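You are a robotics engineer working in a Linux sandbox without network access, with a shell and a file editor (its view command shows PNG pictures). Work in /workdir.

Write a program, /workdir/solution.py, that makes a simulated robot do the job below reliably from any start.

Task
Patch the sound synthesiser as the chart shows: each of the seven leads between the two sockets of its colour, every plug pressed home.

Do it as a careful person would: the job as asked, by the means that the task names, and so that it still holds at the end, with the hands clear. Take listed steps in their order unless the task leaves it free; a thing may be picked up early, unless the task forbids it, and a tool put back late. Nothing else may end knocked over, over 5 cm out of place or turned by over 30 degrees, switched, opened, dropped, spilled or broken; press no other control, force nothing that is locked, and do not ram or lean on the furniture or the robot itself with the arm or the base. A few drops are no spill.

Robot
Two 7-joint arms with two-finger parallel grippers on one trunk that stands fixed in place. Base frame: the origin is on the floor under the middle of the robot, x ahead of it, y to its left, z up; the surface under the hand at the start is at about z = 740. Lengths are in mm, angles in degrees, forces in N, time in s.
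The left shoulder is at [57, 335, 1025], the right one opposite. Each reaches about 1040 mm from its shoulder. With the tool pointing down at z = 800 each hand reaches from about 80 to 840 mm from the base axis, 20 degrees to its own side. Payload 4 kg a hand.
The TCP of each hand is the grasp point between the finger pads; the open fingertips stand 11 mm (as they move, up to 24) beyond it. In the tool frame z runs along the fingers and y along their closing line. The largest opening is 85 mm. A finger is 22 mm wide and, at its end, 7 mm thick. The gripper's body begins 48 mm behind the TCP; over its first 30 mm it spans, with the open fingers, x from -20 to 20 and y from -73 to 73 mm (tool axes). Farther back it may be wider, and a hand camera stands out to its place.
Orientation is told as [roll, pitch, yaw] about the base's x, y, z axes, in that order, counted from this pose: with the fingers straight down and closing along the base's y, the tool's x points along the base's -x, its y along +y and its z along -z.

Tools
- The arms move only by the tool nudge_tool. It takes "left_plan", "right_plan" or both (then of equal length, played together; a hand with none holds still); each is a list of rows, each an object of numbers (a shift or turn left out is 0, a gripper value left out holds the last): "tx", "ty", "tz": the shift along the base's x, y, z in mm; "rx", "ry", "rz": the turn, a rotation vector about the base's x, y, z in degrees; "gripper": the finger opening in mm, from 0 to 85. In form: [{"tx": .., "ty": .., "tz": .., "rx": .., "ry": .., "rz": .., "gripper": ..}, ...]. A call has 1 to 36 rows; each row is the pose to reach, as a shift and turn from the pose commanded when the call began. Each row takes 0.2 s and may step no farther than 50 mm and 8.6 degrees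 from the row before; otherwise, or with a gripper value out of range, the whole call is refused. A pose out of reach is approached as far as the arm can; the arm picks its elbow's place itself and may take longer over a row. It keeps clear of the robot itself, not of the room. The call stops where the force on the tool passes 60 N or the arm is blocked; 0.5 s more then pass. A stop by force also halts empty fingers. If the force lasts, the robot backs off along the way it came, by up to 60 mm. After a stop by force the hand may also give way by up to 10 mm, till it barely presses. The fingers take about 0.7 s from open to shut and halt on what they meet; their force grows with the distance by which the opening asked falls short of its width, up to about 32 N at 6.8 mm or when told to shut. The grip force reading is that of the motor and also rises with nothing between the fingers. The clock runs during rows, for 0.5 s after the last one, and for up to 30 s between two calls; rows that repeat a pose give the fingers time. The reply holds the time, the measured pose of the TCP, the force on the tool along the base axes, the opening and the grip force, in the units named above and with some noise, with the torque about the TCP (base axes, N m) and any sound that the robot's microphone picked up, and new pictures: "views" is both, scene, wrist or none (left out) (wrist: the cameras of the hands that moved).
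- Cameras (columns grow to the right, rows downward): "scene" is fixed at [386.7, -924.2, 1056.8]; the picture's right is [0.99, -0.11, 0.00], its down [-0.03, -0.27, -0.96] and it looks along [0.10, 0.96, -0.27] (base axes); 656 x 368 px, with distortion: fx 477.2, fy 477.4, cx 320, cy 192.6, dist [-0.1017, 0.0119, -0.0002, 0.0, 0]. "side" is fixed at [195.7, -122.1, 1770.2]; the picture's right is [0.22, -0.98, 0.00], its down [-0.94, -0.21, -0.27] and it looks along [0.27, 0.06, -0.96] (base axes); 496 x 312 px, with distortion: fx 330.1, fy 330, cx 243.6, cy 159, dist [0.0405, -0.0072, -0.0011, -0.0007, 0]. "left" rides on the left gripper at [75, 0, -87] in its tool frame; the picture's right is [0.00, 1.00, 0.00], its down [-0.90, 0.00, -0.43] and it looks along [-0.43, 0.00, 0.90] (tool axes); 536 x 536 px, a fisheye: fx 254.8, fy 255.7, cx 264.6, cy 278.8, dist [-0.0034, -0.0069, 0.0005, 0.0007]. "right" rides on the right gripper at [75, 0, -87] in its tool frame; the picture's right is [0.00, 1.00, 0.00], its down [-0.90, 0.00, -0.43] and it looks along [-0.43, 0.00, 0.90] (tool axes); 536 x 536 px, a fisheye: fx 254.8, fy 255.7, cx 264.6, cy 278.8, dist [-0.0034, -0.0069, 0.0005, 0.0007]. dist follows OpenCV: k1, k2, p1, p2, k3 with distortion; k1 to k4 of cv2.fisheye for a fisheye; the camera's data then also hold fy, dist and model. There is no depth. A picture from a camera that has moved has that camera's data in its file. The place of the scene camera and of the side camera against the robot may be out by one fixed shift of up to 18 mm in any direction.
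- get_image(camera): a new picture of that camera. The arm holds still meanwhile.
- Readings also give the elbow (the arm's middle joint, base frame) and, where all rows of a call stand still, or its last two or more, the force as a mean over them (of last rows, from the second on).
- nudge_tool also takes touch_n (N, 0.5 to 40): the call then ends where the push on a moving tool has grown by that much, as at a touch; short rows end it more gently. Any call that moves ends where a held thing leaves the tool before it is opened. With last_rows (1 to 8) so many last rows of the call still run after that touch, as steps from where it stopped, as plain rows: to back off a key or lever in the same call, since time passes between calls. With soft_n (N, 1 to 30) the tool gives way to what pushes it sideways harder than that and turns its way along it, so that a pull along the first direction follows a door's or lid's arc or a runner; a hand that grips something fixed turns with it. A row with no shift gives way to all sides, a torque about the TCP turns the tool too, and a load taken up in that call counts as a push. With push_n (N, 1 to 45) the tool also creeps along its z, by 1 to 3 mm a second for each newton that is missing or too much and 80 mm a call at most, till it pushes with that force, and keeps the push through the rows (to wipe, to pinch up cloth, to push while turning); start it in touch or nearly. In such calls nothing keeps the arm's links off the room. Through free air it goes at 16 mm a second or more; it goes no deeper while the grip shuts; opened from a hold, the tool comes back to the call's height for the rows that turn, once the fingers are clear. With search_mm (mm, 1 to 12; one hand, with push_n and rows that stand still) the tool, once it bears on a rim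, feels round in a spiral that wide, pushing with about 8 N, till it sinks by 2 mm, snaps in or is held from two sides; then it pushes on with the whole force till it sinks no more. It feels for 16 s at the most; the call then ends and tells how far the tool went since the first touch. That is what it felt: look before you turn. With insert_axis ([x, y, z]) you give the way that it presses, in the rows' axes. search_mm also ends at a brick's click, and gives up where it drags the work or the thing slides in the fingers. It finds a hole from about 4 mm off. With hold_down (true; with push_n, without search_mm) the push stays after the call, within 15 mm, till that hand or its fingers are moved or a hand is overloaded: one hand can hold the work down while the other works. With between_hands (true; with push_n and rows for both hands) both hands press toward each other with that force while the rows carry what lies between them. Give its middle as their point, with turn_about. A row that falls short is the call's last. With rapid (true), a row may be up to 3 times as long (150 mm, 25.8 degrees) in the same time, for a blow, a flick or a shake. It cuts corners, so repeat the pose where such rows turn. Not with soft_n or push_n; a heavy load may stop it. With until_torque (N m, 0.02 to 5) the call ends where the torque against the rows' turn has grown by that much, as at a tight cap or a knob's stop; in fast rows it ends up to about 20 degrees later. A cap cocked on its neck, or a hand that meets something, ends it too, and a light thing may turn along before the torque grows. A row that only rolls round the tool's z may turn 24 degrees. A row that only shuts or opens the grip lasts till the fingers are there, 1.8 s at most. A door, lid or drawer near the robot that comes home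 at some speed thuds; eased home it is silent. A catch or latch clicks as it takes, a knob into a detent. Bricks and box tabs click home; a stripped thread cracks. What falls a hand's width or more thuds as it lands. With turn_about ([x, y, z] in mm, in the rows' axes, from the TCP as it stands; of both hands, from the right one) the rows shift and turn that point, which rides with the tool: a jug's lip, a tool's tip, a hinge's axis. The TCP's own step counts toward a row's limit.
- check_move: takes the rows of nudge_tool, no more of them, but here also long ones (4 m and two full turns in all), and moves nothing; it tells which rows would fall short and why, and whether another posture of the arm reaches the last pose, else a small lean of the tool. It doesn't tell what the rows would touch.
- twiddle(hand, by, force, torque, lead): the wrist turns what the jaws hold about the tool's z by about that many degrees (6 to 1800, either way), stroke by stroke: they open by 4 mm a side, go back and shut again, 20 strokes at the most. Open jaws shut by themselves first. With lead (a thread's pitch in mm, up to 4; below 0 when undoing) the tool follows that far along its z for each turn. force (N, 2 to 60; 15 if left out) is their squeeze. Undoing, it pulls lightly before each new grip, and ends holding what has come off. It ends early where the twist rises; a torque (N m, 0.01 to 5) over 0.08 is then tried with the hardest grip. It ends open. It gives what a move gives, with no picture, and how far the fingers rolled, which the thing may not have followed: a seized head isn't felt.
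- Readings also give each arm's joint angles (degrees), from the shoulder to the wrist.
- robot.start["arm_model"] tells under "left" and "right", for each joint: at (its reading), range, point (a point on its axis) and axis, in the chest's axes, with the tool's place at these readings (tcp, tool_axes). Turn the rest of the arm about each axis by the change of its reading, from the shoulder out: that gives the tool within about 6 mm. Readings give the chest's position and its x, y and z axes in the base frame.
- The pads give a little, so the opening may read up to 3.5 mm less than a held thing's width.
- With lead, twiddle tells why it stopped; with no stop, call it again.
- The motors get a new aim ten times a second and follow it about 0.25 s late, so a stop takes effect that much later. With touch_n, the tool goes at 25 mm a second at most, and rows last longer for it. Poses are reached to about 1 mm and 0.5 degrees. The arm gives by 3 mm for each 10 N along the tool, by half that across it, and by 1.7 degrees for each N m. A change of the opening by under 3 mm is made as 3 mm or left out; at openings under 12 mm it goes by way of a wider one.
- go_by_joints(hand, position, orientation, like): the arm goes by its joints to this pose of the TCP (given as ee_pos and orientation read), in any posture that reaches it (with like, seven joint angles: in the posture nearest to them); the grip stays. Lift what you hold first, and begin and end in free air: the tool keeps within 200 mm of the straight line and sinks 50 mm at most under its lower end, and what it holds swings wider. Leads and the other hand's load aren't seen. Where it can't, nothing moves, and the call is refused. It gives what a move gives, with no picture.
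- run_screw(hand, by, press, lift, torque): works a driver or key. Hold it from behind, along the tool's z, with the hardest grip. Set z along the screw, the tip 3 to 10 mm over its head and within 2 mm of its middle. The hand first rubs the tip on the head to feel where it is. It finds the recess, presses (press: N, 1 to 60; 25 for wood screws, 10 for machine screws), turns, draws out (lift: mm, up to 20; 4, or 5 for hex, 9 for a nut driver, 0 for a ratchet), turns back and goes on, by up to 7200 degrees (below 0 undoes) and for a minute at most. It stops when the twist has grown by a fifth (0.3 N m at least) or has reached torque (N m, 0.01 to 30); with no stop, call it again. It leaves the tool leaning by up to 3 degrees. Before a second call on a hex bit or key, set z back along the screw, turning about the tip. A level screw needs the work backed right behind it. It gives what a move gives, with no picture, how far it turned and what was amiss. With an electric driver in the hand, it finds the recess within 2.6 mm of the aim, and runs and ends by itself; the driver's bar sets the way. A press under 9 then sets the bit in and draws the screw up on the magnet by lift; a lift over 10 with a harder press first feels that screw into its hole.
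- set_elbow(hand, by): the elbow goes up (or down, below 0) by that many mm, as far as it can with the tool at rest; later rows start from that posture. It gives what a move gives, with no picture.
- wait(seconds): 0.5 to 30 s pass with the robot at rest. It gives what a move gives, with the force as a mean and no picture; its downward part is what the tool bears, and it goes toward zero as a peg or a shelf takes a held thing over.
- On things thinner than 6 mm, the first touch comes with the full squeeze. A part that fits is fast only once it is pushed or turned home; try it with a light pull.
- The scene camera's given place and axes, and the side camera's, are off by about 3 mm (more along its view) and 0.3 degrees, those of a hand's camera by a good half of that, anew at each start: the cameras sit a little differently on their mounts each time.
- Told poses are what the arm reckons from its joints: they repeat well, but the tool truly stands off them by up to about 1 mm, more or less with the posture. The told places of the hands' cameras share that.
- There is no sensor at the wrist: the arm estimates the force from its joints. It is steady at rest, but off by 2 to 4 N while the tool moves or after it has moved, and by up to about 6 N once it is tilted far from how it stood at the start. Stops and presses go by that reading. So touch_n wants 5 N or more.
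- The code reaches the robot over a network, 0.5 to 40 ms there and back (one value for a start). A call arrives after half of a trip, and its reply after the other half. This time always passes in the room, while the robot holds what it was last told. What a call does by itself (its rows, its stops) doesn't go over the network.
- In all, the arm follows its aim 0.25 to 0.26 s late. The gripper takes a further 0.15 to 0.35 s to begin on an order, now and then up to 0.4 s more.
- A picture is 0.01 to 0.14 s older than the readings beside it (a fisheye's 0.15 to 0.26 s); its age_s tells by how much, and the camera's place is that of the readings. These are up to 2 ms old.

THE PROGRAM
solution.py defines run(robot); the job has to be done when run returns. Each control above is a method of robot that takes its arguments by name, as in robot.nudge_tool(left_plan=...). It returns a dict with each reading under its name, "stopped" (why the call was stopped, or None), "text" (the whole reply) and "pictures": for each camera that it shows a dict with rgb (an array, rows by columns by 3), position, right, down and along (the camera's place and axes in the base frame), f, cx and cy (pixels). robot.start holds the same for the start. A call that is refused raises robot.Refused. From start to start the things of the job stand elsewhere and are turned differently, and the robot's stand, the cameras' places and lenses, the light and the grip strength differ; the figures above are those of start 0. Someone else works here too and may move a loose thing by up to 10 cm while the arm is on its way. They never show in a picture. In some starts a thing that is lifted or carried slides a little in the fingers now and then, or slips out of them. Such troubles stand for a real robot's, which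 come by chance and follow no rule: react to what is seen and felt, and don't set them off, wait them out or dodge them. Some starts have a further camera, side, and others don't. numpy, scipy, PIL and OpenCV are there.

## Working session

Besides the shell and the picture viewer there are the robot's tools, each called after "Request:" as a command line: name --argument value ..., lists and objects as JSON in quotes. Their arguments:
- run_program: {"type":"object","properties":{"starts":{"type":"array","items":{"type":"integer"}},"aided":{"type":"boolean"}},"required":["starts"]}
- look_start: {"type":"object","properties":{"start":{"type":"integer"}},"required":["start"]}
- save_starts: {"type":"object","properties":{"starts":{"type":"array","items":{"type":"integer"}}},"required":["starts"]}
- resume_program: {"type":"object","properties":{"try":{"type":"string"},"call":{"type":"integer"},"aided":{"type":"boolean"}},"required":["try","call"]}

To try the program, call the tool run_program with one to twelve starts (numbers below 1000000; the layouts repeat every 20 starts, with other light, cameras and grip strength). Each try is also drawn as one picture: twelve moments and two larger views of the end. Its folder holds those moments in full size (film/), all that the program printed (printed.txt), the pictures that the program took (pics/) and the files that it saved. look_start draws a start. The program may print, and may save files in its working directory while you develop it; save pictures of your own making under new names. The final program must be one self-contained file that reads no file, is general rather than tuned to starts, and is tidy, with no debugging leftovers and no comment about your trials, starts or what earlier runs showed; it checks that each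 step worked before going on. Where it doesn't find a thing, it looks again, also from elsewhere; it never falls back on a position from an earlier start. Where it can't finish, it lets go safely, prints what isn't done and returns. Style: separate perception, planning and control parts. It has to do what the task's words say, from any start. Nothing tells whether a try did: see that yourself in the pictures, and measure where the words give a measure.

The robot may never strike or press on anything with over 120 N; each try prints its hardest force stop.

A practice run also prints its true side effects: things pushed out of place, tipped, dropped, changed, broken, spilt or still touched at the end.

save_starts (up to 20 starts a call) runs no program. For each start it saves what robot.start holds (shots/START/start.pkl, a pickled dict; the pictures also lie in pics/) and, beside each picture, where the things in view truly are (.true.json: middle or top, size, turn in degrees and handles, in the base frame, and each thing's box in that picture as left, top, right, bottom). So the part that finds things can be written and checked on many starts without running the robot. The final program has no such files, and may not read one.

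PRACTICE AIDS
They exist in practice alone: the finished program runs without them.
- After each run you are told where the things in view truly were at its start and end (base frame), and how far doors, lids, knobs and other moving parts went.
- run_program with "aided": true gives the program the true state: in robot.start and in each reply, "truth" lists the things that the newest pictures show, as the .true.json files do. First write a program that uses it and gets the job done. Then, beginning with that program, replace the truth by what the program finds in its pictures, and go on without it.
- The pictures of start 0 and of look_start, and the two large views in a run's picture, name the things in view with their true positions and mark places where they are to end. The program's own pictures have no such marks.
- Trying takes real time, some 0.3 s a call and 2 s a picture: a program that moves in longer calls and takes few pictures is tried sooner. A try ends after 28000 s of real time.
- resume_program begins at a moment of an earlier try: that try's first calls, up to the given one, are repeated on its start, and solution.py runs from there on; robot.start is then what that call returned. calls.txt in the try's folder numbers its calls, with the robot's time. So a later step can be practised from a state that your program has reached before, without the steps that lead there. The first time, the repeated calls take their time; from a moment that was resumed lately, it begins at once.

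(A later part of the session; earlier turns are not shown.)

```bash
cd /workdir && cat src/a_head.py src/e_plugs.py
```

```text
"""Patch a desktop synthesiser as its chart shows.

One hand lifts a lead from above by a plug. The other takes the plug that hangs from it in a grip
that suits a socket, the first hand takes its own plug afresh in the same way, and each hand then
presses its plug into the socket that the chart names. Lengths are in mm, angles in degrees.

Parts: geometry, perception, planning, control, and the job itself.
"""
import contextlib
import itertools
from dataclasses import dataclass, field

import cv2
import numpy as np
from scipy import ndimage, optimize
from scipy.spatial.transform import Rotation

# ======================================================================================
# Geometry
# ======================================================================================

X, Y, Z = np.eye(3)
TOOL_DOWN = np.diag([-1.0, 1.0, -1.0])
HANDS = ("left", "right")
SIDE = {"left": 1.0, "right": -1.0}
OTHER = {"left": "right", "right": "left"}

TABLE_Z = 740.0
PANEL_HEIGHT = 45.0
COLUMN_PITCH, ROW_PITCH = 54.0, 34.0
SOCKETS = [(c, r) for c, rows in enumerate((2, 3, 3, 3, 3, 1)) for r in range(rows)]
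CASE_FRONT, CASE_BACK, CASE_HALF_WIDTH = -62.0, 100.0, 175.0

PIN, BARREL, RELIEF = 14.0, 26.0, 8.0
PIN_RADIUS, BARREL_RADIUS = 1.75, 5.5
CORD_LENGTH, CORD_RADIUS = 300.0, 1.6

FINGER_TIP, FINGER_HALF_WIDTH = 24.0, 11.0
CAMERA_IN_TOOL = np.array([75.0, 0.0, -87.0])


def unit(v):
    v = np.asarray(v, float)
    return v / np.maximum(np.linalg.norm(v, axis=-1, keepdims=True), 1e-9)


def turn(axis, degrees):
    return Rotation.from_rotvec(unit(axis) * np.radians(degrees)).as_matrix()


def heading(degrees):
    return np.array([np.cos(np.radians(degrees)), np.sin(np.radians(degrees)), 0.0])


def bearing(v):
    return float(np.degrees(np.arctan2(v[1], v[0])))


def angle_between(a, b):
    return float(np.degrees(np.arccos(np.clip(unit(a) @ unit(b), -1.0, 1.0))))


def attitude(yaw, pitch):
    """Tool axes: pitch below 0 points the fingers along the yaw, with the camera underneath."""
    return turn(Z, yaw) @ turn(Y, pitch) @ TOOL_DOWN


@dataclass
class Pose:
    p: np.ndarray
    R: np.ndarray

    def world(self, local):
        return self.p + np.asarray(local, float) @ self.R.T

    def local(self, world):
        return (np.asarray(world, float) - self.p) @ self.R

    def shifted(self, by):
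        return Pose(self.p + np.asarray(by, float), self.R)

    def backed(self, distance):
        return self.shifted(-distance * self.R[:, 2])

    def blend(self, other, share):
        spin = Rotation.from_matrix(other.R @ self.R.T).as_rotvec()
        return Pose(self.p + share * (other.p - self.p),
                    Rotation.from_rotvec(share * spin).as_matrix() @ self.R)

    def gap(self, other):
        """Distance and angle to another pose."""
        return (float(np.linalg.norm(other.p - self.p)),
                float(np.degrees(Rotation.from_matrix(other.R @ self.R.T).magnitude())))


def placing(local, world, R):
    """The tool pose with axes R that puts a point of the tool on a point of the room."""
    return Pose(np.asarray(world, float) - R @ np.asarray(local, float), R)


def socket_place(socket):
    """A socket (column, row) in the panel's frame: x towards the knobs, y to the left."""
    return np.array([ROW_PITCH * (1 - socket[1]), COLUMN_PITCH * (2.5 - socket[0]), 0.0])


@dataclass
class Plug:
    """A plug by its shoulder (where the pin leaves the barrel) and the way its pin points.

    With an inset it stands for a stretch of the cord, that far in from the real plug.
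    """
    shoulder: np.ndarray
    axis: np.ndarray
    score: float = 0.0
    inset: float = 0.0

    def at(self, behind):
        return self.shoulder - behind * self.axis

    @property
    def tip(self):
        return self.at(-PIN)

    @property
    def middle(self):
        return self.at(BARREL / 2)

    def seen_from(self, pose):
        return Plug(pose.local(self.shoulder), self.axis @ pose.R, self.score, self.inset)


# ======================================================================================
# Perception: plugs
# ======================================================================================

LYING_MATCH, GLIMPSE_MATCH, STRETCH_MATCH = 0.77, 0.58, 0.35
HANGING_MATCH, HELD_MATCH, SEATED_MATCH = 0.68, 0.45, 0.62
FLANKS = np.array([(behind, radius, side) for side in (-1.0, 1.0) for behind, radius in
                   [(t, BARREL_RADIUS) for t in (1.5, 6.0, 10.5, 15.0, 19.5, 23.5)] + [(29.0, 3.5), (33.0, 2.6)]])
RIM_ANGLES = np.radians([38.0, 58.0, 122.0, 142.0])
STEP_ANGLES = np.radians([28.0, 152.0])
OUTLINE_WEIGHTS = unit(np.r_[np.ones(len(FLANKS)), np.full(len(RIM_ANGLES), 1.5), np.ones(len(STEP_ANGLES))] ** 0.5) ** 2


class Silhouettes:
    """Plugs at many trial places (one a row), with the directions in which a view has their edges."""

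    def __init__(self, view, shoulders, axes, blur):
        sight = shoulders - BARREL / 2 * axes - view.position
        reach = np.linalg.norm(sight, axis=1, keepdims=True)
        across = unit(np.cross(axes, sight))
        facing = np.where((axes * sight).sum(axis=1, keepdims=True) > 0, -1.0, 1.0)
        self.view, self.shoulders, self.axes, self.across = view, shoulders[:, None], axes[:, None], across[:, None]
        self.lengthwise = np.cross(sight / reach, across)[:, None]
        self.depthwise = (facing * np.cross(across, axes))[:, None]
        self.gap = (blur * reach / view.focal[0])[:, None]

    def along(self, ahead, aside=0.0):
        """Points so far ahead of the shoulder, and so far beside the axis."""
        return self.shoulders + np.reshape(ahead, (-1, 1)) * self.axes + np.reshape(aside, (-1, 1)) * self.across

    def rim(self, angles, way):
        return BARREL_RADIUS * (np.cos(angles)[:, None] * self.across + way * np.sin(angles)[:, None] * self.depthwise)

    def astride(self, edges, outward):
        """The pixels just inside and just outside these edges."""
        return self.view.project(edges - self.gap * outward), self.view.project(edges + self.gap * outward)

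    def contrast(self, inner, outer):
        return np.linalg.norm(pick(self.view.log, inner) - pick(self.view.log, outer), axis=-1)


def outline_match(view, colour, shoulders, axes, blur=1.2):
    """How well plugs at these places (one a row) match the picture; about 1 for a clear match."""
    plugs, like = Silhouettes(view, shoulders, axes, blur), likeness(view, colour)
    behind, radius, side = FLANKS.T
    edges = np.concatenate([plugs.along(-behind, radius * side),
                            plugs.shoulders + plugs.rim(RIM_ANGLES, 1.0),
                            plugs.along(0.5 - BARREL) + plugs.rim(STEP_ANGLES, -1.0)], axis=1)
    outward = np.concatenate([side[:, None] * plugs.across,
                              np.repeat(plugs.lengthwise, len(RIM_ANGLES), axis=1),
                              unit(np.sign(np.cos(STEP_ANGLES))[:, None] * plugs.across - plugs.lengthwise)], axis=1)
    inner, outer = plugs.astride(edges, outward)
    outline = 0.45 * (pick(like, inner) - pick(like, outer)) + 0.3 * np.tanh(plugs.contrast(inner, outer) / 0.6)
    filled = view.sample(like, plugs.along([-3.0, -9.0, -15.0, -21.0, -28.0, -35.0]))
    pin = plugs.along([5.0, 8.0, 11.0])
    pin_shows = np.minimum(*[plugs.contrast(view.project(pin), view.project(pin + s * (PIN_RADIUS + 1.5 * plugs.gap) * plugs.across))
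                             for s in (-1.0, 1.0)])
    beside_pin = view.sample(like, np.concatenate([pin + s * 4.0 * plugs.across for s in (-1.0, 1.0)], axis=1))
    return (outline @ OUTLINE_WEIGHTS + 0.3 * filled.mean(axis=1)
            + 0.08 * np.tanh(pin_shows / 0.4).mean(axis=1) - 0.15 * beside_pin.mean(axis=1))


def pin_match(view, shoulders, axes, blur):
    """Like outline_match, but for plugs near the camera, and by the edges of pin and shoulder alone."""
    plugs = Silhouettes(view, shoulders, axes, blur)

    def edge(points, outward):
        contrast = plugs.contrast(*plugs.astride(points, outward))
        return (contrast / (contrast + 0.4)).mean(axis=1)

    def flanks(ahead, radius):
        return sum(edge(plugs.along(ahead, side * radius), side * plugs.across) for side in (-1.0, 1.0)) / 2

    present = (flanks([3.5, 6.0, 8.5, 11.0, 12.5], PIN_RADIUS) + 0.2 * flanks([-0.5, -2.0], BARREL_RADIUS)
               + 0.4 * edge(plugs.along(PIN, [-0.6, 0.6]), plugs.lengthwise)
               + 0.6 * edge(plugs.shoulders + plugs.rim(RIM_ANGLES, 1.0), plugs.lengthwise))
    stray = 0.8 * flanks([-5.0, -2.0, PIN + 2.5, PIN + 5.0], PIN_RADIUS) + 0.2 * flanks([4.0, 7.0], BARREL_RADIUS)
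    return 0.65 * (present - stray)


def blobs(view, colour, points, size, count):
    """Indices into a grid of points where the colour is thickest, the thickest first."""
    like = view.sample(likeness(view, colour), points) * view.sees(points)
    thick = cv2.GaussianBlur(like, (0, 0), 0.6 * size) - cv2.GaussianBlur(like, (0, 0), 2.2 * size)
    peaks = np.argwhere((thick == ndimage.maximum_filter(thick, int(3 * size) | 1)) & (thick > 0.1))
    return [tuple(index) for index in peaks[np.argsort(-thick[tuple(peaks.T)])][:count]]


def _lying(params):
    """Shoulders and axes of plugs on the table, for rows of (x, y, yaw) of the barrel's middle."""
    yaw = np.radians(params[:, 2])
    axes = np.stack([np.cos(yaw), np.sin(yaw), np.zeros_like(yaw)], axis=1)
    middles = np.c_[params[:, :2], np.full(len(params), TABLE_Z + BARREL_RADIUS)]
    return middles + BARREL / 2 * axes, axes


def lying_plugs(view, colour, around, reach, least=LYING_MATCH):
    """Plugs of a colour that lie on the table near a point, the clearest first."""
    step = 2.0
    grid = level_grid(around, reach, reach, step, TABLE_Z + BARREL_RADIUS)
    nudges = np.array([(along * heading(yaw)[0], along * heading(yaw)[1], yaw)
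                       for yaw in range(0, 360, 12) for along in (-6, -3, 0, 3, 6, 9)], float)
    found = []
    for index in blobs(view, colour, grid, BARREL_RADIUS / step, 14):
        trials = np.r_[grid[index][:2], 0.0] + nudges
        rough = outline_match(view, colour, *_lying(trials), blur=2.0)
        fits = []
        for half in (trials[:, 2] < 180, trials[:, 2] >= 180):
            start = trials[half][np.argmax(rough[half])]
            fits.append(climb(lambda params: outline_match(view, colour, *_lying(params)), start, [1.5, 1.5, 5.0], rounds=3))
        best, score = max(fits, key=lambda fit: fit[1])
        shoulders, axes = _lying(best[None])
        plug = Plug(shoulders[0], axes[0], score)
        sideways = 12.0 * np.cross(Z, plug.axis)
        flanks = np.array([plug.at(behind) for behind in np.linspace(-10.0, 36.0, 12)])
        if score > least and woodenness(view, np.r_[flanks + sideways, flanks - sideways]) > 0.3:
            found.append(plug)
    return distinct(found, 10.0)


def distinct(plugs, distance):
    """The plugs, the clearest first, without those that lie close to a clearer one."""
    kept = []
    for plug in sorted(plugs, key=lambda plug: -plug.score):
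        if all(np.linalg.norm(plug.middle - better.middle) > distance for better in kept):
            kept.append(plug)
    return kept


def lying_stretches(view, colour, around, reach):
    """Stretches of a colour's cord with bare table on both sides; first those a little way from a plug."""
    like = likeness(view, colour)
    grid = level_grid(around, reach, reach, 2.0, TABLE_Z + CORD_RADIUS).reshape(-1, 3)
    ways = np.array([heading(degrees) for degrees in range(0, 180, 10)])
    places = grid[(view.sample(like, grid) > 0.6) & view.sees(grid) & (woodenness(view, grid[:, None] + 9.0 * ways[::3]) > 0.4)]
    if not len(places):
        return []

    def pattern(alongs, asides):
        along, aside = np.array(list(itertools.product(alongs, asides))).T[..., None]
        blur = 3.0 * np.linalg.norm(places - view.position, axis=1)[:, None, None, None] / view.focal[0]
        return places[:, None, None] + along * ways[:, None] + (aside + np.sign(aside) * blur) * np.cross(Z, ways)[:, None]

    beside = pattern(range(-15, 16, 5), [side * gap for side in (-1, 1) for gap in (1.8, 3, 4.5, 6, 8, 10, 12, 14, 16)])
    scores = view.sample(like, pattern(range(-12, 13, 3), [0])).mean(axis=-1) * woodenness(view, beside) ** 3
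    ends, found = [plug.middle for plug in lying_plugs(view, colour, around, reach + 60.0, 0.65)[:2]], []
    for place, way, score in zip(places, ways[scores.argmax(axis=1)], scores.max(axis=1)):
        onward = min((end - place for end in ends), key=np.linalg.norm, default=100.0 * way)
        axis, inset = way * np.copysign(1.0, way @ onward), min(np.linalg.norm(onward), 110.0)
        found.append(Plug(place + BARREL / 2 * axis, axis, score - 0.003 * abs(inset - 65.0), inset))
    return distinct([plug for plug in found if plug.score > STRETCH_MATCH and plug.inset > 45.0], 20.0)


def clutter_beside(view, colour, plug):
    """How much of other leads lies where the fingers would come down on a lying plug."""
    sideways = np.cross(Z, plug.axis)
    points = np.array([plug.at(behind) + offset * sideways - 3.0 * Z
                       for behind in np.arange(0.0, 27.0, 2.0) for offset in np.arange(-18.0, 18.1, 2.0)])
    others = np.max([view.sample(likeness(view, name), points) for name in TINTS if name != colour], axis=0)
    return float((others > 0.5).mean())


def _hanging(params):
    """Shoulders and axes of hanging plugs, for rows of the barrel's middle and two leans."""
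    axes = unit(np.c_[np.tan(np.radians(params[:, 3:5])), -np.ones(len(params))])
    return params[:, :3] + BARREL / 2 * axes, axes


def _fit_hanging(views, colour, start, doubt):
    def score(params, blur):
        return np.mean([outline_match(view, colour, *_hanging(params), blur) for view in views], axis=0) - doubt(params)

    leans = np.array([(0, 0, 0, a, b) for a in range(-45, 46, 9) for b in range(-45, 46, 9)], float)
    best = np.array(start, float)
    for _ in range(2):
        trials = np.vstack([best, best * [1, 1, 1, 0, 0] + leans])
        best, _ = climb(lambda params: score(params, 2.2), trials[np.argmax(score(trials, 2.2))], [3.0, 3.0, 3.0, 6.0, 6.0], rounds=2)
    best, value = climb(lambda params: score(params, 1.2), best, [1.0, 1.0, 1.0, 2.5, 2.5], rounds=3)
    shoulders, axes = _hanging(best[None])
    return Plug(shoulders[0], axes[0], value)


def hanging_plug(views, colour, spot):
    """The plug that hangs near a spot, as all these views have it; None if there is none.

    A single view tells little of the depth, so there the expected height counts for much.
    """
    alone = len(views) == 1

    def doubt(params):
        off = params[:, :3] - spot
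        stray = 1e-4 * np.maximum(np.hypot(off[:, 0], off[:, 1]) - 60.0, 0.0) ** 2 + 2e-4 * np.maximum(np.abs(off[:, 2]) - 30.0, 0.0) ** 2
        return stray + (1.0 if alone else 0.01) * (2e-5 * (params[:, 3:] ** 2).sum(axis=1) + 4e-4 * off[:, 2] ** 2)

    view, step = views[-1], 2.0
    sight = unit(spot - view.position)
    across = unit(np.cross(sight, Z))
    flat = level_grid((0.0, 0.0), 120.0, 90.0, step, 0.0)
    screen = spot + flat[..., :1] * across + flat[..., 1:2] * np.cross(across, sight)
    offsets = np.array([(depth, rise, lean) for depth in np.arange(-100.0, 101.0, 4.0)
                        for rise in (-9, -6, -3, 0, 3, 6) for lean in range(-36, 37, 12)], float)
    starts = []
    for index in blobs(view, colour, screen, BARREL_RADIUS / step, 16):
        middles = screen[index] + offsets[:, :1] * unit(screen[index] - view.position) + offsets[:, 1:2] * Z
        trials = np.c_[middles, offsets[:, 2:] * across[:2]]
        trials = trials[doubt(trials) <= max(doubt(trials).min(), 0.25)]
        values = np.mean([outline_match(v, colour, *_hanging(trials), 2.0) for v in views], axis=0) - doubt(trials)
        starts.append((values.max(), trials[np.argmax(values)]))
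    starts.sort(key=lambda start: -start[0])
    best = max((_fit_hanging(views, colour, start, doubt) for _, start in starts[:3]), key=lambda plug: plug.score, default=None)
    return best if best and best.score > (GLIMPSE_MATCH if alone else HANGING_MATCH) else None


def swing(views, colour, plug):
    """How far a plug that hangs about there has moved between two pictures from one place."""
    shifts = np.array(list(itertools.product(np.arange(-12.0, 12.1, 1.0), np.arange(-6.0, 6.1, 1.0))))
    sight = unit(plug.middle - views[0].position)
    across = unit(np.cross(sight, Z))
    plane = np.array([across, np.cross(across, sight)])
    places = []
    for view in views:
        def score(params):
            return outline_match(view, colour, plug.shoulder + params @ plane, np.tile(plug.axis, (len(params), 1)))

        values = score(shifts)
        weights = np.exp((values - values.max()) / 0.03)
        places.append(weights @ shifts / weights.sum())
    return float(np.linalg.norm(places[0] - places[1]))


def held_plug(view, colour, guess):
    """A held plug's place in the tool's frame, as the hand's own camera has it.

    The pads keep the plug in the tool's middle plane, and the camera lies in that plane too:
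    it tells how far the plug has slid, and by foreshortening how it has turned, but no depth.
    """
    tool = view.tool

    def plugs(params):
        slant = np.radians(grip_slant(guess) + params[:, 1])
        axes = np.stack([np.sin(slant), np.zeros_like(slant), np.cos(slant)], axis=1)
        return guess.middle * [1.0, 0.0, 1.0] + (params[:, :1] + BARREL / 2) * axes + params[:, 2:] * Y, axes

    def match(params, blur):
        shoulders, axes = plugs(params)
        shoulders, axes = tool.world(shoulders), axes @ tool.R.T
        by_pin = pin_match(view, shoulders, axes, blur)
        if colour == "white":  # against the panel it has no colour of its own
            return by_pin
        return (by_pin + outline_match(view, colour, shoulders, axes, blur)) / 2

    def score(params, blur):
        return match(params, blur) - 0.015 * np.abs(params[:, 0]) - (params[:, 1:] ** 2) @ [0.004, 0.01]

    trials = np.array(list(itertools.product(range(-12, 13), range(-12, 13, 4), [0])), float)
    best, _ = climb(lambda params: score(params, 1.2), trials[np.argmax(score(trials, 1.8))], [0.8, 2.0, 0.4])
    shoulders, axes = plugs(best[None])
    return Plug(shoulders[0], axes[0], float(match(best[None], 1.2)[0]))


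def grip_slant(plug):
    """The angle from the tool's z to a held plug's pin, towards the camera."""
    return float(np.degrees(np.arctan2(plug.axis[0], plug.axis[2])))


def cord_near(view, mouth):
    """How much of the panel about a socket, in square mm, is hidden by coloured cords."""
    way = unit((mouth - view.position) * [1.0, 1.0, 0.0])
    patch = level_grid((6.0, 0.0), 15.0, 8.0, 1.0, 0.0)
    points = mouth + patch[..., :1] * way + patch[..., 1:2] * np.cross(Z, way)
    like = np.max([view.sample(likeness(view, colour), points) for colour in TINTS if colour != "white"], axis=0)
    return float((like > 0.6).sum())


def _height_by_ring(view, mouth):
    """How high a white plug stands, by how much of its socket's dark ring shows in front of it."""
    sight = mouth - view.position
    way = unit(sight * [1.0, 1.0, 0.0])
    grey = view.rgb.mean(axis=2)
    steps = np.arange(-BARREL_RADIUS, BARREL_RADIUS, 0.25)
    strip = mouth + steps[:, None, None] * way + np.arange(-2.0, 2.1)[:, None] * np.cross(Z, way)
    around = np.median(view.sample(grey, mouth + 10.0 * np.array([heading(degrees) for degrees in range(0, 360, 20)])))
    dark = np.clip((0.58 - view.sample(grey, strip).mean(axis=1) / around) / 0.12, 0.0, 1.0)
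    return float(min(0.25 * dark.sum() / np.tan(np.radians(angle_between(sight, -Z))), 6.0))


def standing_plug(view, colour, panel, socket):
    """How far a plug's shoulder stands above its socket; None if no plug is to be seen there."""
    mouth = panel.world(socket_place(socket))
    if not view.sees(mouth):
        return None
    if colour == "white":
        return _height_by_ring(view, mouth)
    rows = np.array(list(itertools.product(np.arange(-1.0, 13.0, 0.5), (-3, 0, 3), (-3, 0, 3))), float)
    axes = unit(np.c_[np.tan(np.radians(rows[:, 1:])), -np.ones(len(rows))])
    values = outline_match(view, colour, mouth - rows[:, :1] * axes, axes)
    return float(rows[np.argmax(values), 0]) if values.max() > SEATED_MATCH else None
```

```bash
cd /workdir && cat src/g_control.py src/c_panel.py; cat dev/debug.py; cat dev/flop2.py dev/flop4.py dev/off.py
```

```text
# ======================================================================================
# Control
# ======================================================================================

ROW_MM, ROW_DEGREES, MOST_ROWS = 46.0, 8.0, 34
ARM_GIVE, WIGGLE = 0.45, 1.2


class Setback(Exception):
    """A step didn't work; the job takes stock and goes on from there."""


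class Missed(Setback):
    """The fingers shut where a plug should have been, and there was none."""


def shift_row(shift):
    return dict(zip(("tx", "ty", "tz"), map(float, shift)))


class Arms:
    """Both arms with their grippers and cameras."""

    def __init__(self, robot):
        self.robot, self.state = robot, robot.start
        self.mounts = dict.fromkeys(HANDS, CAMERA_IN_TOOL)
        self.snaps = self.pops = 0  # how often a plug was heard to go home, and to come out

    def _note(self, reply):
        self.state = reply
        self.snaps += str(reply.get("heard")).count("snap")
        self.pops += str(reply.get("heard")).count("pop")
        return reply

    @property
    def latched(self):
        return self.snaps - self.pops

    def pose(self, hand):
        turned = Rotation.from_euler("xyz", self.state[hand + "_orientation"], degrees=True).as_matrix()
        return Pose(np.array(self.state[hand + "_ee_pos"], float), turned @ TOOL_DOWN)

    def poses(self):
        return {hand: self.pose(hand) for hand in HANDS}

    def joints(self, hand):
        return np.radians(self.state[hand + "_joint angles"])

    def width(self, hand):
        return float(self.state[hand + "_width"])

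    def lift_force(self, hand):
        return float(self.state[hand + "_contact_force"][2])

    def view(self, hand, picture):
        return View(picture, self.pose(hand), self.width(hand), self.mounts[hand])

    def look(self, hand):
        return self.view(hand, self.robot.get_image(camera=hand)["pictures"][hand])

    def wait(self, seconds):
        self._note(self.robot.wait(seconds=seconds))

    def _nudge(self, plans, **options):
        try:
            return self._note(self.robot.nudge_tool(**{hand + "_plan": rows for hand, rows in plans.items()}, **options))
        except self.robot.Refused as refusal:
            raise Setback(f"a move was refused: {refusal}") from refusal

    def _rows(self, hand, poses, opening):
        start, rows = self.pose(hand), []
        for pose in poses:
            spin = Rotation.from_matrix(pose.R @ start.R.T).as_rotvec(degrees=True)
            rows.append({**shift_row(pose.p - start.p), **dict(zip(("rx", "ry", "rz"), map(float, spin)))})
            if opening is not None:
                rows[-1]["gripper"] = opening
        return rows

    def steps(self, legs, step=ROW_MM):
        """The poses of the moving hands, row by row."""
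        now = {hand: self.pose(hand) for hand in HANDS if any(hand in leg for leg in legs)}
        steps = []
        for leg in legs:
            goal, size = {**now, **leg}, 0.0
            for hand in now:
                way = [between(hand, now[hand], goal[hand], share) for share in np.linspace(0.0, 1.0, 5)]
                distance, angle = np.max([a.gap(b) for a, b in zip(way, way[1:])], axis=0)
                size = max(size, 4 * distance / step, 4 * angle / ROW_DEGREES)
            count = int(np.ceil(size - 1e-6))
            steps += [{hand: between(hand, now[hand], goal[hand], (k + 1) / count) for hand in now} for k in range(count)]
            now = goal
        return steps or [now]

    def _follow(self, steps, openings=None, **options):
        return self._nudge({hand: self._rows(hand, [poses[hand] for poses in steps], (openings or {}).get(hand))
                            for hand in steps[0]}, **options)

    def _retrace(self, way):
        """Take the hands back to the start of a way that they have followed in part."""
        def distance(k):
            return sum(np.dot(self.pose(hand).gap(pose), (1.0, 5.0)) for hand, pose in way[k].items())

        self._follow(self.steps(way[min(range(len(way)), key=distance)::-1])[:MOST_ROWS])

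    def move(self, legs, openings=None, step=ROW_MM, rest=0, touch=None, gently=False):
        """Take the hands through the legs' poses. Gives whether a touch ended the move."""
        steps = self.steps(legs, step)
        if gently:
            steps = eased([{hand: self.pose(hand) for hand in steps[0]}] + steps)
        steps += steps[-1:] * rest
        while steps:
            starts = {hand: self.pose(hand) for hand in steps[0]}
            batch = list(itertools.takewhile(lambda poses: all(starts[hand].gap(pose)[1] < 165.0 for hand, pose in poses.items()),
                                             steps[:MOST_ROWS]))
            steps = steps[len(batch):]
            stopped = self._follow(batch, openings, **({} if touch is None else {"touch_n": touch}))["stopped"]
            if stopped and touch is not None:
                return True
            if stopped:
                raise Setback(stopped)
            for hand, pose in batch[-1].items():
                distance, angle = self.pose(hand).gap(pose)
                if touch is None and (distance > 20.0 or angle > 5.0):
                    self._retrace([starts] + batch)
                    raise Setback(f"the {hand} hand fell short by {distance:.0f} mm and {angle:.0f} degrees")
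        return False

    def take_posture(self, hand, joints):
        """Bring the arm into another posture for the pose that it has, if there is a way to it."""
        with contextlib.suppress(self.robot.Refused):
            self._note(self.robot.go_by_joints(hand=hand, position=self.state[hand + "_ee_pos"],
                                               orientation=self.state[hand + "_orientation"], like=np.degrees(joints).tolist()))

    def settle(self, hand, pose, tolerance=0.5):
        """Bring a hand to a nearby pose as closely as the arm allows."""
        for _ in range(3):
            self.move([{hand: pose}], step=12.0)
            if np.linalg.norm((self.pose(hand).p - pose.p)[:2]) < tolerance:
                break

    def grip(self, hand, opening):
        self._nudge({hand: [{"gripper": opening}]})
        return self.width(hand)

    def _push(self, hand, rows, force, way, **options):
        """Push along a way, then take the load off again. Gives the pose reached."""
        self._nudge({hand: rows}, push_n=force, insert_axis=way.tolist(), **options)
        reached = self.pose(hand)
        if self.lift_force(hand) > 6.0:
            self._nudge({hand: [shift_row(-ARM_GIVE * self.lift_force(hand) * way)]})
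        return reached

    def press(self, hand, force, way):
        """Push while circling a little, which frees a pin that binds in its socket."""
        return self._push(hand, [shift_row(WIGGLE * heading(60.0 * k) * (2 < k < 9)) for k in range(10)], force, way)

    def feel_round(self, hand, force, width):
        """Push down and search in a spiral for a hole."""
        return self._push(hand, [{}] * 3, force, -Z, search_mm=width)

# ======================================================================================
# Perception: the panel
# ======================================================================================

def _panel_marks():
    """Dark points of the panel's print, each with two light points beside it."""
    dark, beside = [], []
    for socket in SOCKETS:
        for degrees in range(0, 360, 30):
            way = heading(degrees)
            dark.append(socket_place(socket) + 4.7 * way)
            beside.append([socket_place(socket) + 7.3 * way] * 2)
    for y in COLUMN_PITCH * np.arange(-2, 3):
        for x in np.arange(-52.0, 60.0, 6.0):
            dark.append([x, y, 0.0])
            beside.append([[x, y - 2.4, 0.0], [x, y + 2.4, 0.0]])
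    return np.array(dark), np.array(beside)


PANEL_DARK, PANEL_BESIDE = _panel_marks()


def panel_pose(x, y, z, yaw):
    return Pose(np.array([x, y, z], float), turn(Z, yaw))


def _panel_template(step):
    """The panel's dark print as seen from above, with a margin."""
    grid = level_grid((0.0, 0.0), 66.0, 168.0, 0.5, 0.0)
    dark = np.zeros(grid.shape[:2], np.float32)
    for socket in SOCKETS:
        dark[np.linalg.norm(grid - socket_place(socket), axis=-1) < 6.0] = 1.0
    for y in COLUMN_PITCH * np.arange(-2, 3):
        dark[(np.abs(grid[..., 1] - y) < 1.0) & (grid[..., 0] > -60.0)] = 1.0
    for column in range(6):
        knob = socket_place((column, 1)) + 64.0 * X
        dark[np.linalg.norm(grid - knob, axis=-1) < 9.0] = 1.0
    dark[(np.abs(grid[..., 1]) > 161.0) | ((grid[..., 0] < -58.5) & (grid[..., 0] > -62.0))] = 1.0
    size = (int(168.0 / step) * 2 + 1, int(66.0 / step) * 2 + 1)
    return _band(-cv2.resize(dark, size, interpolation=cv2.INTER_AREA), step)


def _band(image, step):
    return cv2.GaussianBlur(image, (0, 0), 2.2 / step) - cv2.GaussianBlur(image, (0, 0), 8.0 / step)


def search_panel(view, around, reach, yaws):
    """Likely poses of the panel within reach of a point, the best match first."""
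    step = 2.0
    template = _panel_template(step)
    grid = level_grid((0.0, 0.0), reach + 66.0, reach + 168.0, step, 0.0)
    found = []
    for yaw in yaws:
        frame = panel_pose(around[0], around[1], TABLE_Z + PANEL_HEIGHT, yaw)
        points = frame.world(grid)
        seen = cv2.erode(view.sees(points).astype(np.uint8), np.ones((5, 5), np.uint8))
        image = np.clip(_band(view.sample(view.light, points), step), -0.3, 0.2) * seen
        match = cv2.matchTemplate(image, template, cv2.TM_CCORR)
        energy = cv2.matchTemplate(image ** 2, np.ones_like(template), cv2.TM_CCORR)
        match /= np.sqrt((energy + 0.001 * template.size) * (template ** 2).sum())
        i, j = np.unravel_index(np.argmax(match), match.shape)
        found.append((float(match[i, j]), Pose(frame.world([i * step - reach, j * step - reach, 0.0]), frame.R)))
    return [pose for _, pose in sorted(found, key=lambda item: -item[0])[:3]]


def _print_contrast(view, params, dark, beside):
    """For rows of (x, y, z, yaw): how much darker each printed mark is than what lies beside it."""
    cos, sin = np.cos(np.radians(params[:, 3:])), np.sin(np.radians(params[:, 3:]))

    def light(marks):
        points = np.stack([params[:, :1] + cos * marks[:, 0] - sin * marks[:, 1],
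                           params[:, 1:2] + sin * marks[:, 0] + cos * marks[:, 1],
                           params[:, 2:3] + marks[:, 2]], axis=-1)
        return view.sample(view.light, points)

    return np.tanh((0.5 * (light(beside[:, 0]) + light(beside[:, 1])) - light(dark)) / 0.7)


def fit_panel(view, guess, slack=3.0):
    """The panel's pose as this view has it, and how well its print matches (0 to 1)."""
    points = guess.world(PANEL_DARK)
    sight = points - view.position
    pixels_per_mm = view.focal[0] * np.abs(unit(sight)[:, 2]) / np.linalg.norm(sight, axis=1)
    usable = view.sees(points) & (pixels_per_mm > 0.3)
    if usable.sum() < 40:
        return guess, 0.0
    dark, beside = PANEL_DARK[usable], PANEL_BESIDE[usable]

    def score(params):
        return _print_contrast(view, params, dark, beside).mean(axis=1)

    start = np.r_[guess.p, bearing(guess.R[:, 0])]
    shifts = np.arange(-slack, slack + 0.1, 1.0)
    trials = start + np.array(list(itertools.product(shifts, shifts, (-1.5, 0, 1.5), (-0.7, 0, 0.7))))
    best, _ = climb(score, trials[np.argmax(score(trials))], [0.8, 0.8, 0.6, 0.4], rounds=5, shrink=0.6)
    matched = _print_contrast(view, best[None], dark, beside)[0]
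    return panel_pose(*best), float((matched > 0.12).mean())


def find_panel(view, around, reach, yaws):
    fits = [fit_panel(view, guess) for guess in search_panel(view, around, reach, yaws)]
    return max(fits, key=lambda fit: fit[1])



# ---- development only ----
import pickle as _pk, functools as _ft, traceback as _tb
np.set_printoptions(precision=1,suppress=True,linewidth=200)
_LOG=[]; _S={}
class _Proxy:
    def __init__(s,r): s.r=r; s.start=r.start; s.Refused=r.Refused; _LOG.append(('start',{},r.start)); _S['o']=r.start
    def __getattr__(s,n):
        f=getattr(s.r,n)
        def g(**k):
            o=f(**k); _LOG.append((n,k,o))
            if 'truth' in o: _S['truth']=o['truth']
            if 'left_ee_pos' in o:
                _S['o']=o
                if o.get('heard') or (o['stopped'] and 'as much as was asked' not in o['stopped']): _p('  !',o.get('heard'),(o['stopped'] or '')[:150])
            return o
        return g
_TF=[]
def _p(*a): _TF.append(' '.join(map(str,(f"[{len(_LOG)-1}|{_S['o']['time']:.0f}]",)+a)))
_print=print
def print(*a): _p('>>',*a); _print(f"[{len(_LOG)-1}]",*[str(x)[:110] if 'Traceback' not in str(x) else x for x in a])
def _tr(colour,pt):
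    t=[x for x in _S.get('truth',[]) if x['name']==colour+' plug']
    if not t: return ''
    x=min(t,key=lambda x:np.linalg.norm(np.array(x['centre'])-pt)); return f"err {pt-np.array(x['centre'])} tilt {x['tilt']}/{x['yaw']:.0f}"
def _wrapfn(name,show):
    f=globals()[name]
    def g(*a,**k):
        r=f(*a,**k); _p('  ',name,show(r,*a,**k)); return r
    globals()[name]=g
_wrapfn('hanging_plug',lambda r,views,c,spot:r and f"{len(views)} {r.score:.2f} off {r.middle-spot} tilt {angle_between(r.axis,-Z):.0f} "+_tr(c,r.at(10)))
_wrapfn('lying_stretches',lambda r,*a:' '.join(f'{p.middle} {p.score:.2f} {p.inset:.0f}' for p in r[:2]))
_wrapfn('swing',lambda r,*a:f"{r:.1f}")
_wrapfn('held_plug',lambda r,own,c,g:f"{r.score:.2f} {g.shoulder} {grip_slant(g):.1f} -> {r.shoulder} {grip_slant(r):.1f} "+_tr(c,own.tool.world(r.at(10))))
_wrapfn("standing_plug",lambda r,v,c,p,s:f"{c} {s} h {r and round(r,1)}")
_wrapfn('moved_along_sight',lambda r,g,c,t,d:f"landed {d:.1f} {r.shoulder-g.shoulder} "+_tr(_S['job'].colour,t.world(g.at(10))))
def _wrapm(cls,name,show=None):
    f=getattr(cls,name)
    def g(s,*a,**k):
        if cls is Job: _S['job']=s
        if not show: _p(name,s.colour,*[x for x in a if isinstance(x,(str,tuple))])
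        r=f(s,*a,**k)
        if show: _p('  ',name,show(s,r,*a,**k))
        return r
    setattr(cls,name,g)
_wrapfn('air_grasps',lambda r,reach,plug,holder:f"gap {hand_gap(r[0],holder):.0f} rpy {Rotation.from_matrix(r[0].R@TOOL_DOWN.T).as_euler('xyz',degrees=True).round()}")
_wrapfn('cord_near',lambda r,*a:r)
for _n in 'survey pick_up hand_over put_down plug_in unplug inspect press_afresh sweep pull_out'.split(): _wrapm(Job,_n)
_wrapm(Job,'close_on',lambda s,r,h,p:f"{h} w {s.arms.width(h)} f {s.arms.state[h+'_grasp_force']} {s.grips[h].shoulder} {grip_slant(s.grips[h]):.0f} at {p.middle}")
def _aim(s,r,h,so): _S['mouth']=r; return f"{r-s.room.socket(so)}"
_wrapm(Job,'aim',_aim)
def _ent(s,r,h,so,yaw):
    t=s.arms.pose(h); _S['level']=upright(s.grips[h],_S['mouth']+PIN*Z,yaw); d=(t.p-_S['level'].p)@turn(Z,yaw); return f"True fwd/left/z {d} F {s.arms.state[h+'_contact_force']} "+_tr(s.colour,t.world(s.grips[h].at(10)))
_wrapm(Job,'enter',_ent)
for _n in ('press','feel_round'): _wrapm(Arms,_n,lambda s,r,h,f,search=None:f"{f} {r.p-_S.get('level',r).p} {s.snaps>_S.get('sn',0)}"+str(_S.update(sn=s.snaps) or ''))
_wrapm(Arms,'take_posture',lambda s,r,h,j:f"{h} {np.degrees(s.joints(h)).round().astype(int)}")
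_ns=Job.next_step
_STATES={}
def _plain(x):
    if isinstance(x,Pose): return ('Pose',x.p,x.R)
    if isinstance(x,Plug): return ('Plug',x.shoulder,x.axis,x.score,x.inset)
    if isinstance(x,dict): return {k:_plain(v) for k,v in x.items()}
    if isinstance(x,list): return [_plain(v) for v in x]
    return set(x) if isinstance(x,set) else x
def _next(s):
    _STATES[len(_LOG)-1]=_plain(dict(job={k:v for k,v in s.__dict__.items() if k not in('arms','room','reaches')},room=s.room.__dict__,arms=dict(mounts=s.arms.mounts,snaps=s.arms.snaps,pops=s.arms.pops)))
    if sum('>>' in x for x in _TF)>=_S.get('most',14) or _S['o']['time']>_S.get('tmax',1400): raise RuntimeError('dev abort')
    _ns(s)
Job.next_step=_next
_run=run
def run(robot):
    try: _run(_Proxy(robot))
    except RuntimeError as e: print(str(e))
    except Exception: print(_tb.format_exc())
    finally:
        for n,k,o in _LOG:
            for p in o.get('pictures',{}).values(): p['rgb']=cv2.imencode('.png',np.asarray(p['rgb']))[1]
        open('trace.txt','w').write('\n'.join(_TF)+'\n')
        _pk.dump(_STATES,open('states.pkl','wb'))
        _pk.dump(_LOG,open('log.pkl','wb'))
import sys,pickle,re,numpy as np,glob,ast
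rows=[]
for run in sys.argv[1:]:
  for d in sorted(glob.glob(f'/workdir/runs/{run}*')):
    log=pickle.load(open(d+'/log.pkl','rb')); S=pickle.load(open(d+'/states.pkl','rb')); last=S[max(S)]; _,P,R=last['room']['panel']; patch=last['job']['patch']
    T=open(d+'/trace.txt').read().split('\n')
    for c,so in patch.items():
        calls=[(int(re.match(r'\[(\d+)',l)[1]),l,j) for j,l in enumerate(T) if f'plug_in {c}' in l]
        if len(calls)<2: continue
        k,l,j=calls[1]; mid=np.mean([[34*(1-r),54*(2.5-q),0] for q,r in so],0); seq=[]
        if calls[0][1].split()[3]==l.split()[3]: continue
        ho=[x for x in T[:j] if f'hand_over {c}' in x]; ag=[x for x in T[:j] if 'air_grasps' in x][-1]
        def mids(k):
            for i in range(k+1,len(log)):
                if log[i][0]=='get_image':
                    t=[x for x in log[i][2].get('truth',[]) if x['name']==c+' patch lead']
                    if t: return (np.array(t[0]['centre'])-P)@R-mid
        a=mids(calls[0][0]); b=mids(k)
        if b is None or a is None: continue
        rows.append((c,'holder '+ho[-1].split()[3][0],'second '+l.split()[3][0],'BACK' if b[0]>30 and b[2]<80 else 'up  ','%d,%d,%d'%tuple(b),'first %d,%d,%d'%tuple(a),ag.split('rpy')[1],d[-11:],f'yaw {np.degrees(np.arctan2(R[1,0],R[0,0])):.0f} x {P[0]:.0f}'))
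for r in sorted(rows): print(*r)
import sys,pickle,re,numpy as np,glob,ast
rows=[]
for run in sys.argv[1:]:
  for d in sorted(glob.glob(f'/workdir/runs/{run}*')):
    log=pickle.load(open(d+'/log.pkl','rb'))
    T=open(d+'/trace.txt').read().split('\n')
    for c in 'red yellow orange blue green'.split():
        calls=[(int(re.match(r'\[(\d+)',l)[1]),l,j) for j,l in enumerate(T) if f'plug_in {c}' in l]
        if len(calls)<2: continue
        k,l,j=calls[0]; j0=[i for i,x in enumerate(T[:j]) if f'pick_up {c}' in x][-1]; seg=T[j0:j]
        if sum('>>' in x for x in seg): continue
        def mids(k):
            for i in range(k+1,len(log)):
                if log[i][0]=='get_image':
                    t=[x for x in log[i][2].get('truth',[]) if x['name']==c+' patch lead']
                    if t: return np.array(t[0]['centre'])
        a=mids(k)
        cl=[x for x in seg if 'close_on' in x]; hp=[x for x in seg if 'hanging_plug 2' in x]
        kk=int(re.match(r'\[(\d+)',cl[0])[1]); h=cl[0].split('close_on ')[1].split()[0]; o=log[kk][2]
        P=np.array(o[h+'_ee_pos']); ya=np.radians(o[h+'_orientation'][2]); tr=[x for i in range(kk-8,kk) for x in log[i][2].get('truth',[]) if x['name']==c+' patch lead'][-1]
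        side=(np.array(tr['centre'])-P)@[-np.sin(ya),np.cos(ya),0]
        f=lambda x:re.search(r'off (\[.*?\])',x)[1]+' '+x.split('tilt')[-1]
        rows.append((h,'BACK' if a[2]<785+120 else 'up  ',re.search(r'\] (-?\d+) at',cl[0])[1],'%+.0f'%side))
import itertools
for k,g in itertools.groupby(sorted(rows),key=lambda r:r[:3]): print(*k,*[r[3] for r in g])
import pickle,glob,json,time,sys,os
sys.path.insert(0,'/workdir')
from mont import mont
for _f in sorted(glob.glob('/workdir/src/*.py')): exec(compile(open(_f).read(),_f,'exec'))
np.set_printoptions(precision=2,suppress=True,linewidth=200)
def tpose(o,h): return Pose(np.array(o[h+'_ee_pos'],float),Rotation.from_euler('xyz',o[h+'_orientation'],degrees=True).as_matrix()@TOOL_DOWN)
def startview(i,h,mount=CAMERA_IN_TOOL):
    s=pickle.load(open(f'/workdir/shots/{i}/start.pkl','rb')); return View(s['pictures'][h],tpose(s,h),s[h+'_width'],mount)
def logviews(run):
    log=pickle.load(open(glob.glob(f'/workdir/runs/{run}*')[0]+'/log.pkl','rb')); last=None; out=[]
    for n,k,o in log:
        if 'left_ee_pos' in o: last=o
        for h,p in o.get('pictures',{}).items():
            if np.ndim(p['rgb'])<3: p['rgb']=cv2.imdecode(p['rgb'],1)
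            if h in HANDS and last: out.append((h,p,tpose(last,h),last[h+'_width'],last))
    return out
def bgr(v,g=1): return np.ascontiguousarray(np.clip((v.rgb/255)**g*255,0,255).astype(np.uint8)[...,::-1])
def dots(im,uv,s=1,col=(0,0,255),r=1):
    for u in np.reshape(uv,(-1,2)): cv2.circle(im,tuple(int(a) for a in np.round(((u+.5)*s-.5)*8)),r*8,col,-1,cv2.LINE_AA,3)
def runviews(run):
    d=glob.glob(f'/workdir/runs/{run}*')[0]; i=int(d.split('start')[-1])
    M={}; L=logviews(run)
    for h in HANDS:
        f=[x for x in L if x[0]==h and x[4].get('arm_model')]
        if f: M[h]=camera_mount([View(*f[0][1:4])]); continue
        if os.path.exists(f'/workdir/shots/{i}/start.pkl'): M[h]=camera_mount([startview(i,h)])
    return [(h,View(p,T,w,M[h]),o) for h,p,T,w,o in L]
def truths(i):
    T={}
    for f in glob.glob(f'/workdir/shots/{i}/pics/*.true.json'):
        for t in json.load(open(f))['things']:
            T.setdefault(t['name'],{})[tuple(t['centre'])]=t
    return {k:list(v.values()) for k,v in T.items()}
def zoom(v,pt,half=60,s=4,g=1):
    c=np.round(v.project(pt)).astype(int); im=cv2.copyMakeBorder(bgr(v,g),half,half,half,half,0)
    c=np.clip(c,0,535)
    return cv2.resize(im[c[1]:c[1]+2*half,c[0]:c[0]+2*half],None,fx=s,fy=s,interpolation=cv2.INTER_CUBIC),c-half
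def load(run):
    """views by call number"""
    d=glob.glob(f'/workdir/runs/{run}*')[0] if '_' not in run else f'/workdir/runs/{run}'
    log=pickle.load(open(d+'/log.pkl','rb')); st=log[0][2]; M={}
    dec=lambda p:{**p,'rgb':cv2.imdecode(p['rgb'],1) if np.ndim(p['rgb'])<3 else p['rgb']}
    for h in HANDS: M[h]=camera_mount([View(dec(st['pictures'][h]),tpose(st,h),st[h+'_width'])])
    def view(i):
        n,k,o=log[i]; h=k['camera']; last=[x[2] for x in log[:i] if 'left_ee_pos' in x[2]][-1]
        v=View(dec(o['pictures'][h]),tpose(last,h),last[h+'_width'],M[h]); v.hand=h; v.truth=o.get('truth'); return v
    return log,view
def sheet(run,calls,name='v/a.png',cols=3,scale=0.8,g=0.7):
    log,view=load(run); ims=[]
    for i in calls:
        if log[i][0]!='get_image': continue
        v=view(i); im=cv2.resize(bgr(v,g),None,fx=scale,fy=scale,interpolation=cv2.INTER_AREA); cv2.putText(im,f'{i} {v.hand[0]}',(4,18),0,.6,(0,255,255),1); ims.append(im)
    while len(ims)%cols: ims.append(0*ims[0])
    cv2.imwrite(name,np.vstack([np.hstack(ims[k:k+cols]) for k in range(0,len(ims),cols)]))
```

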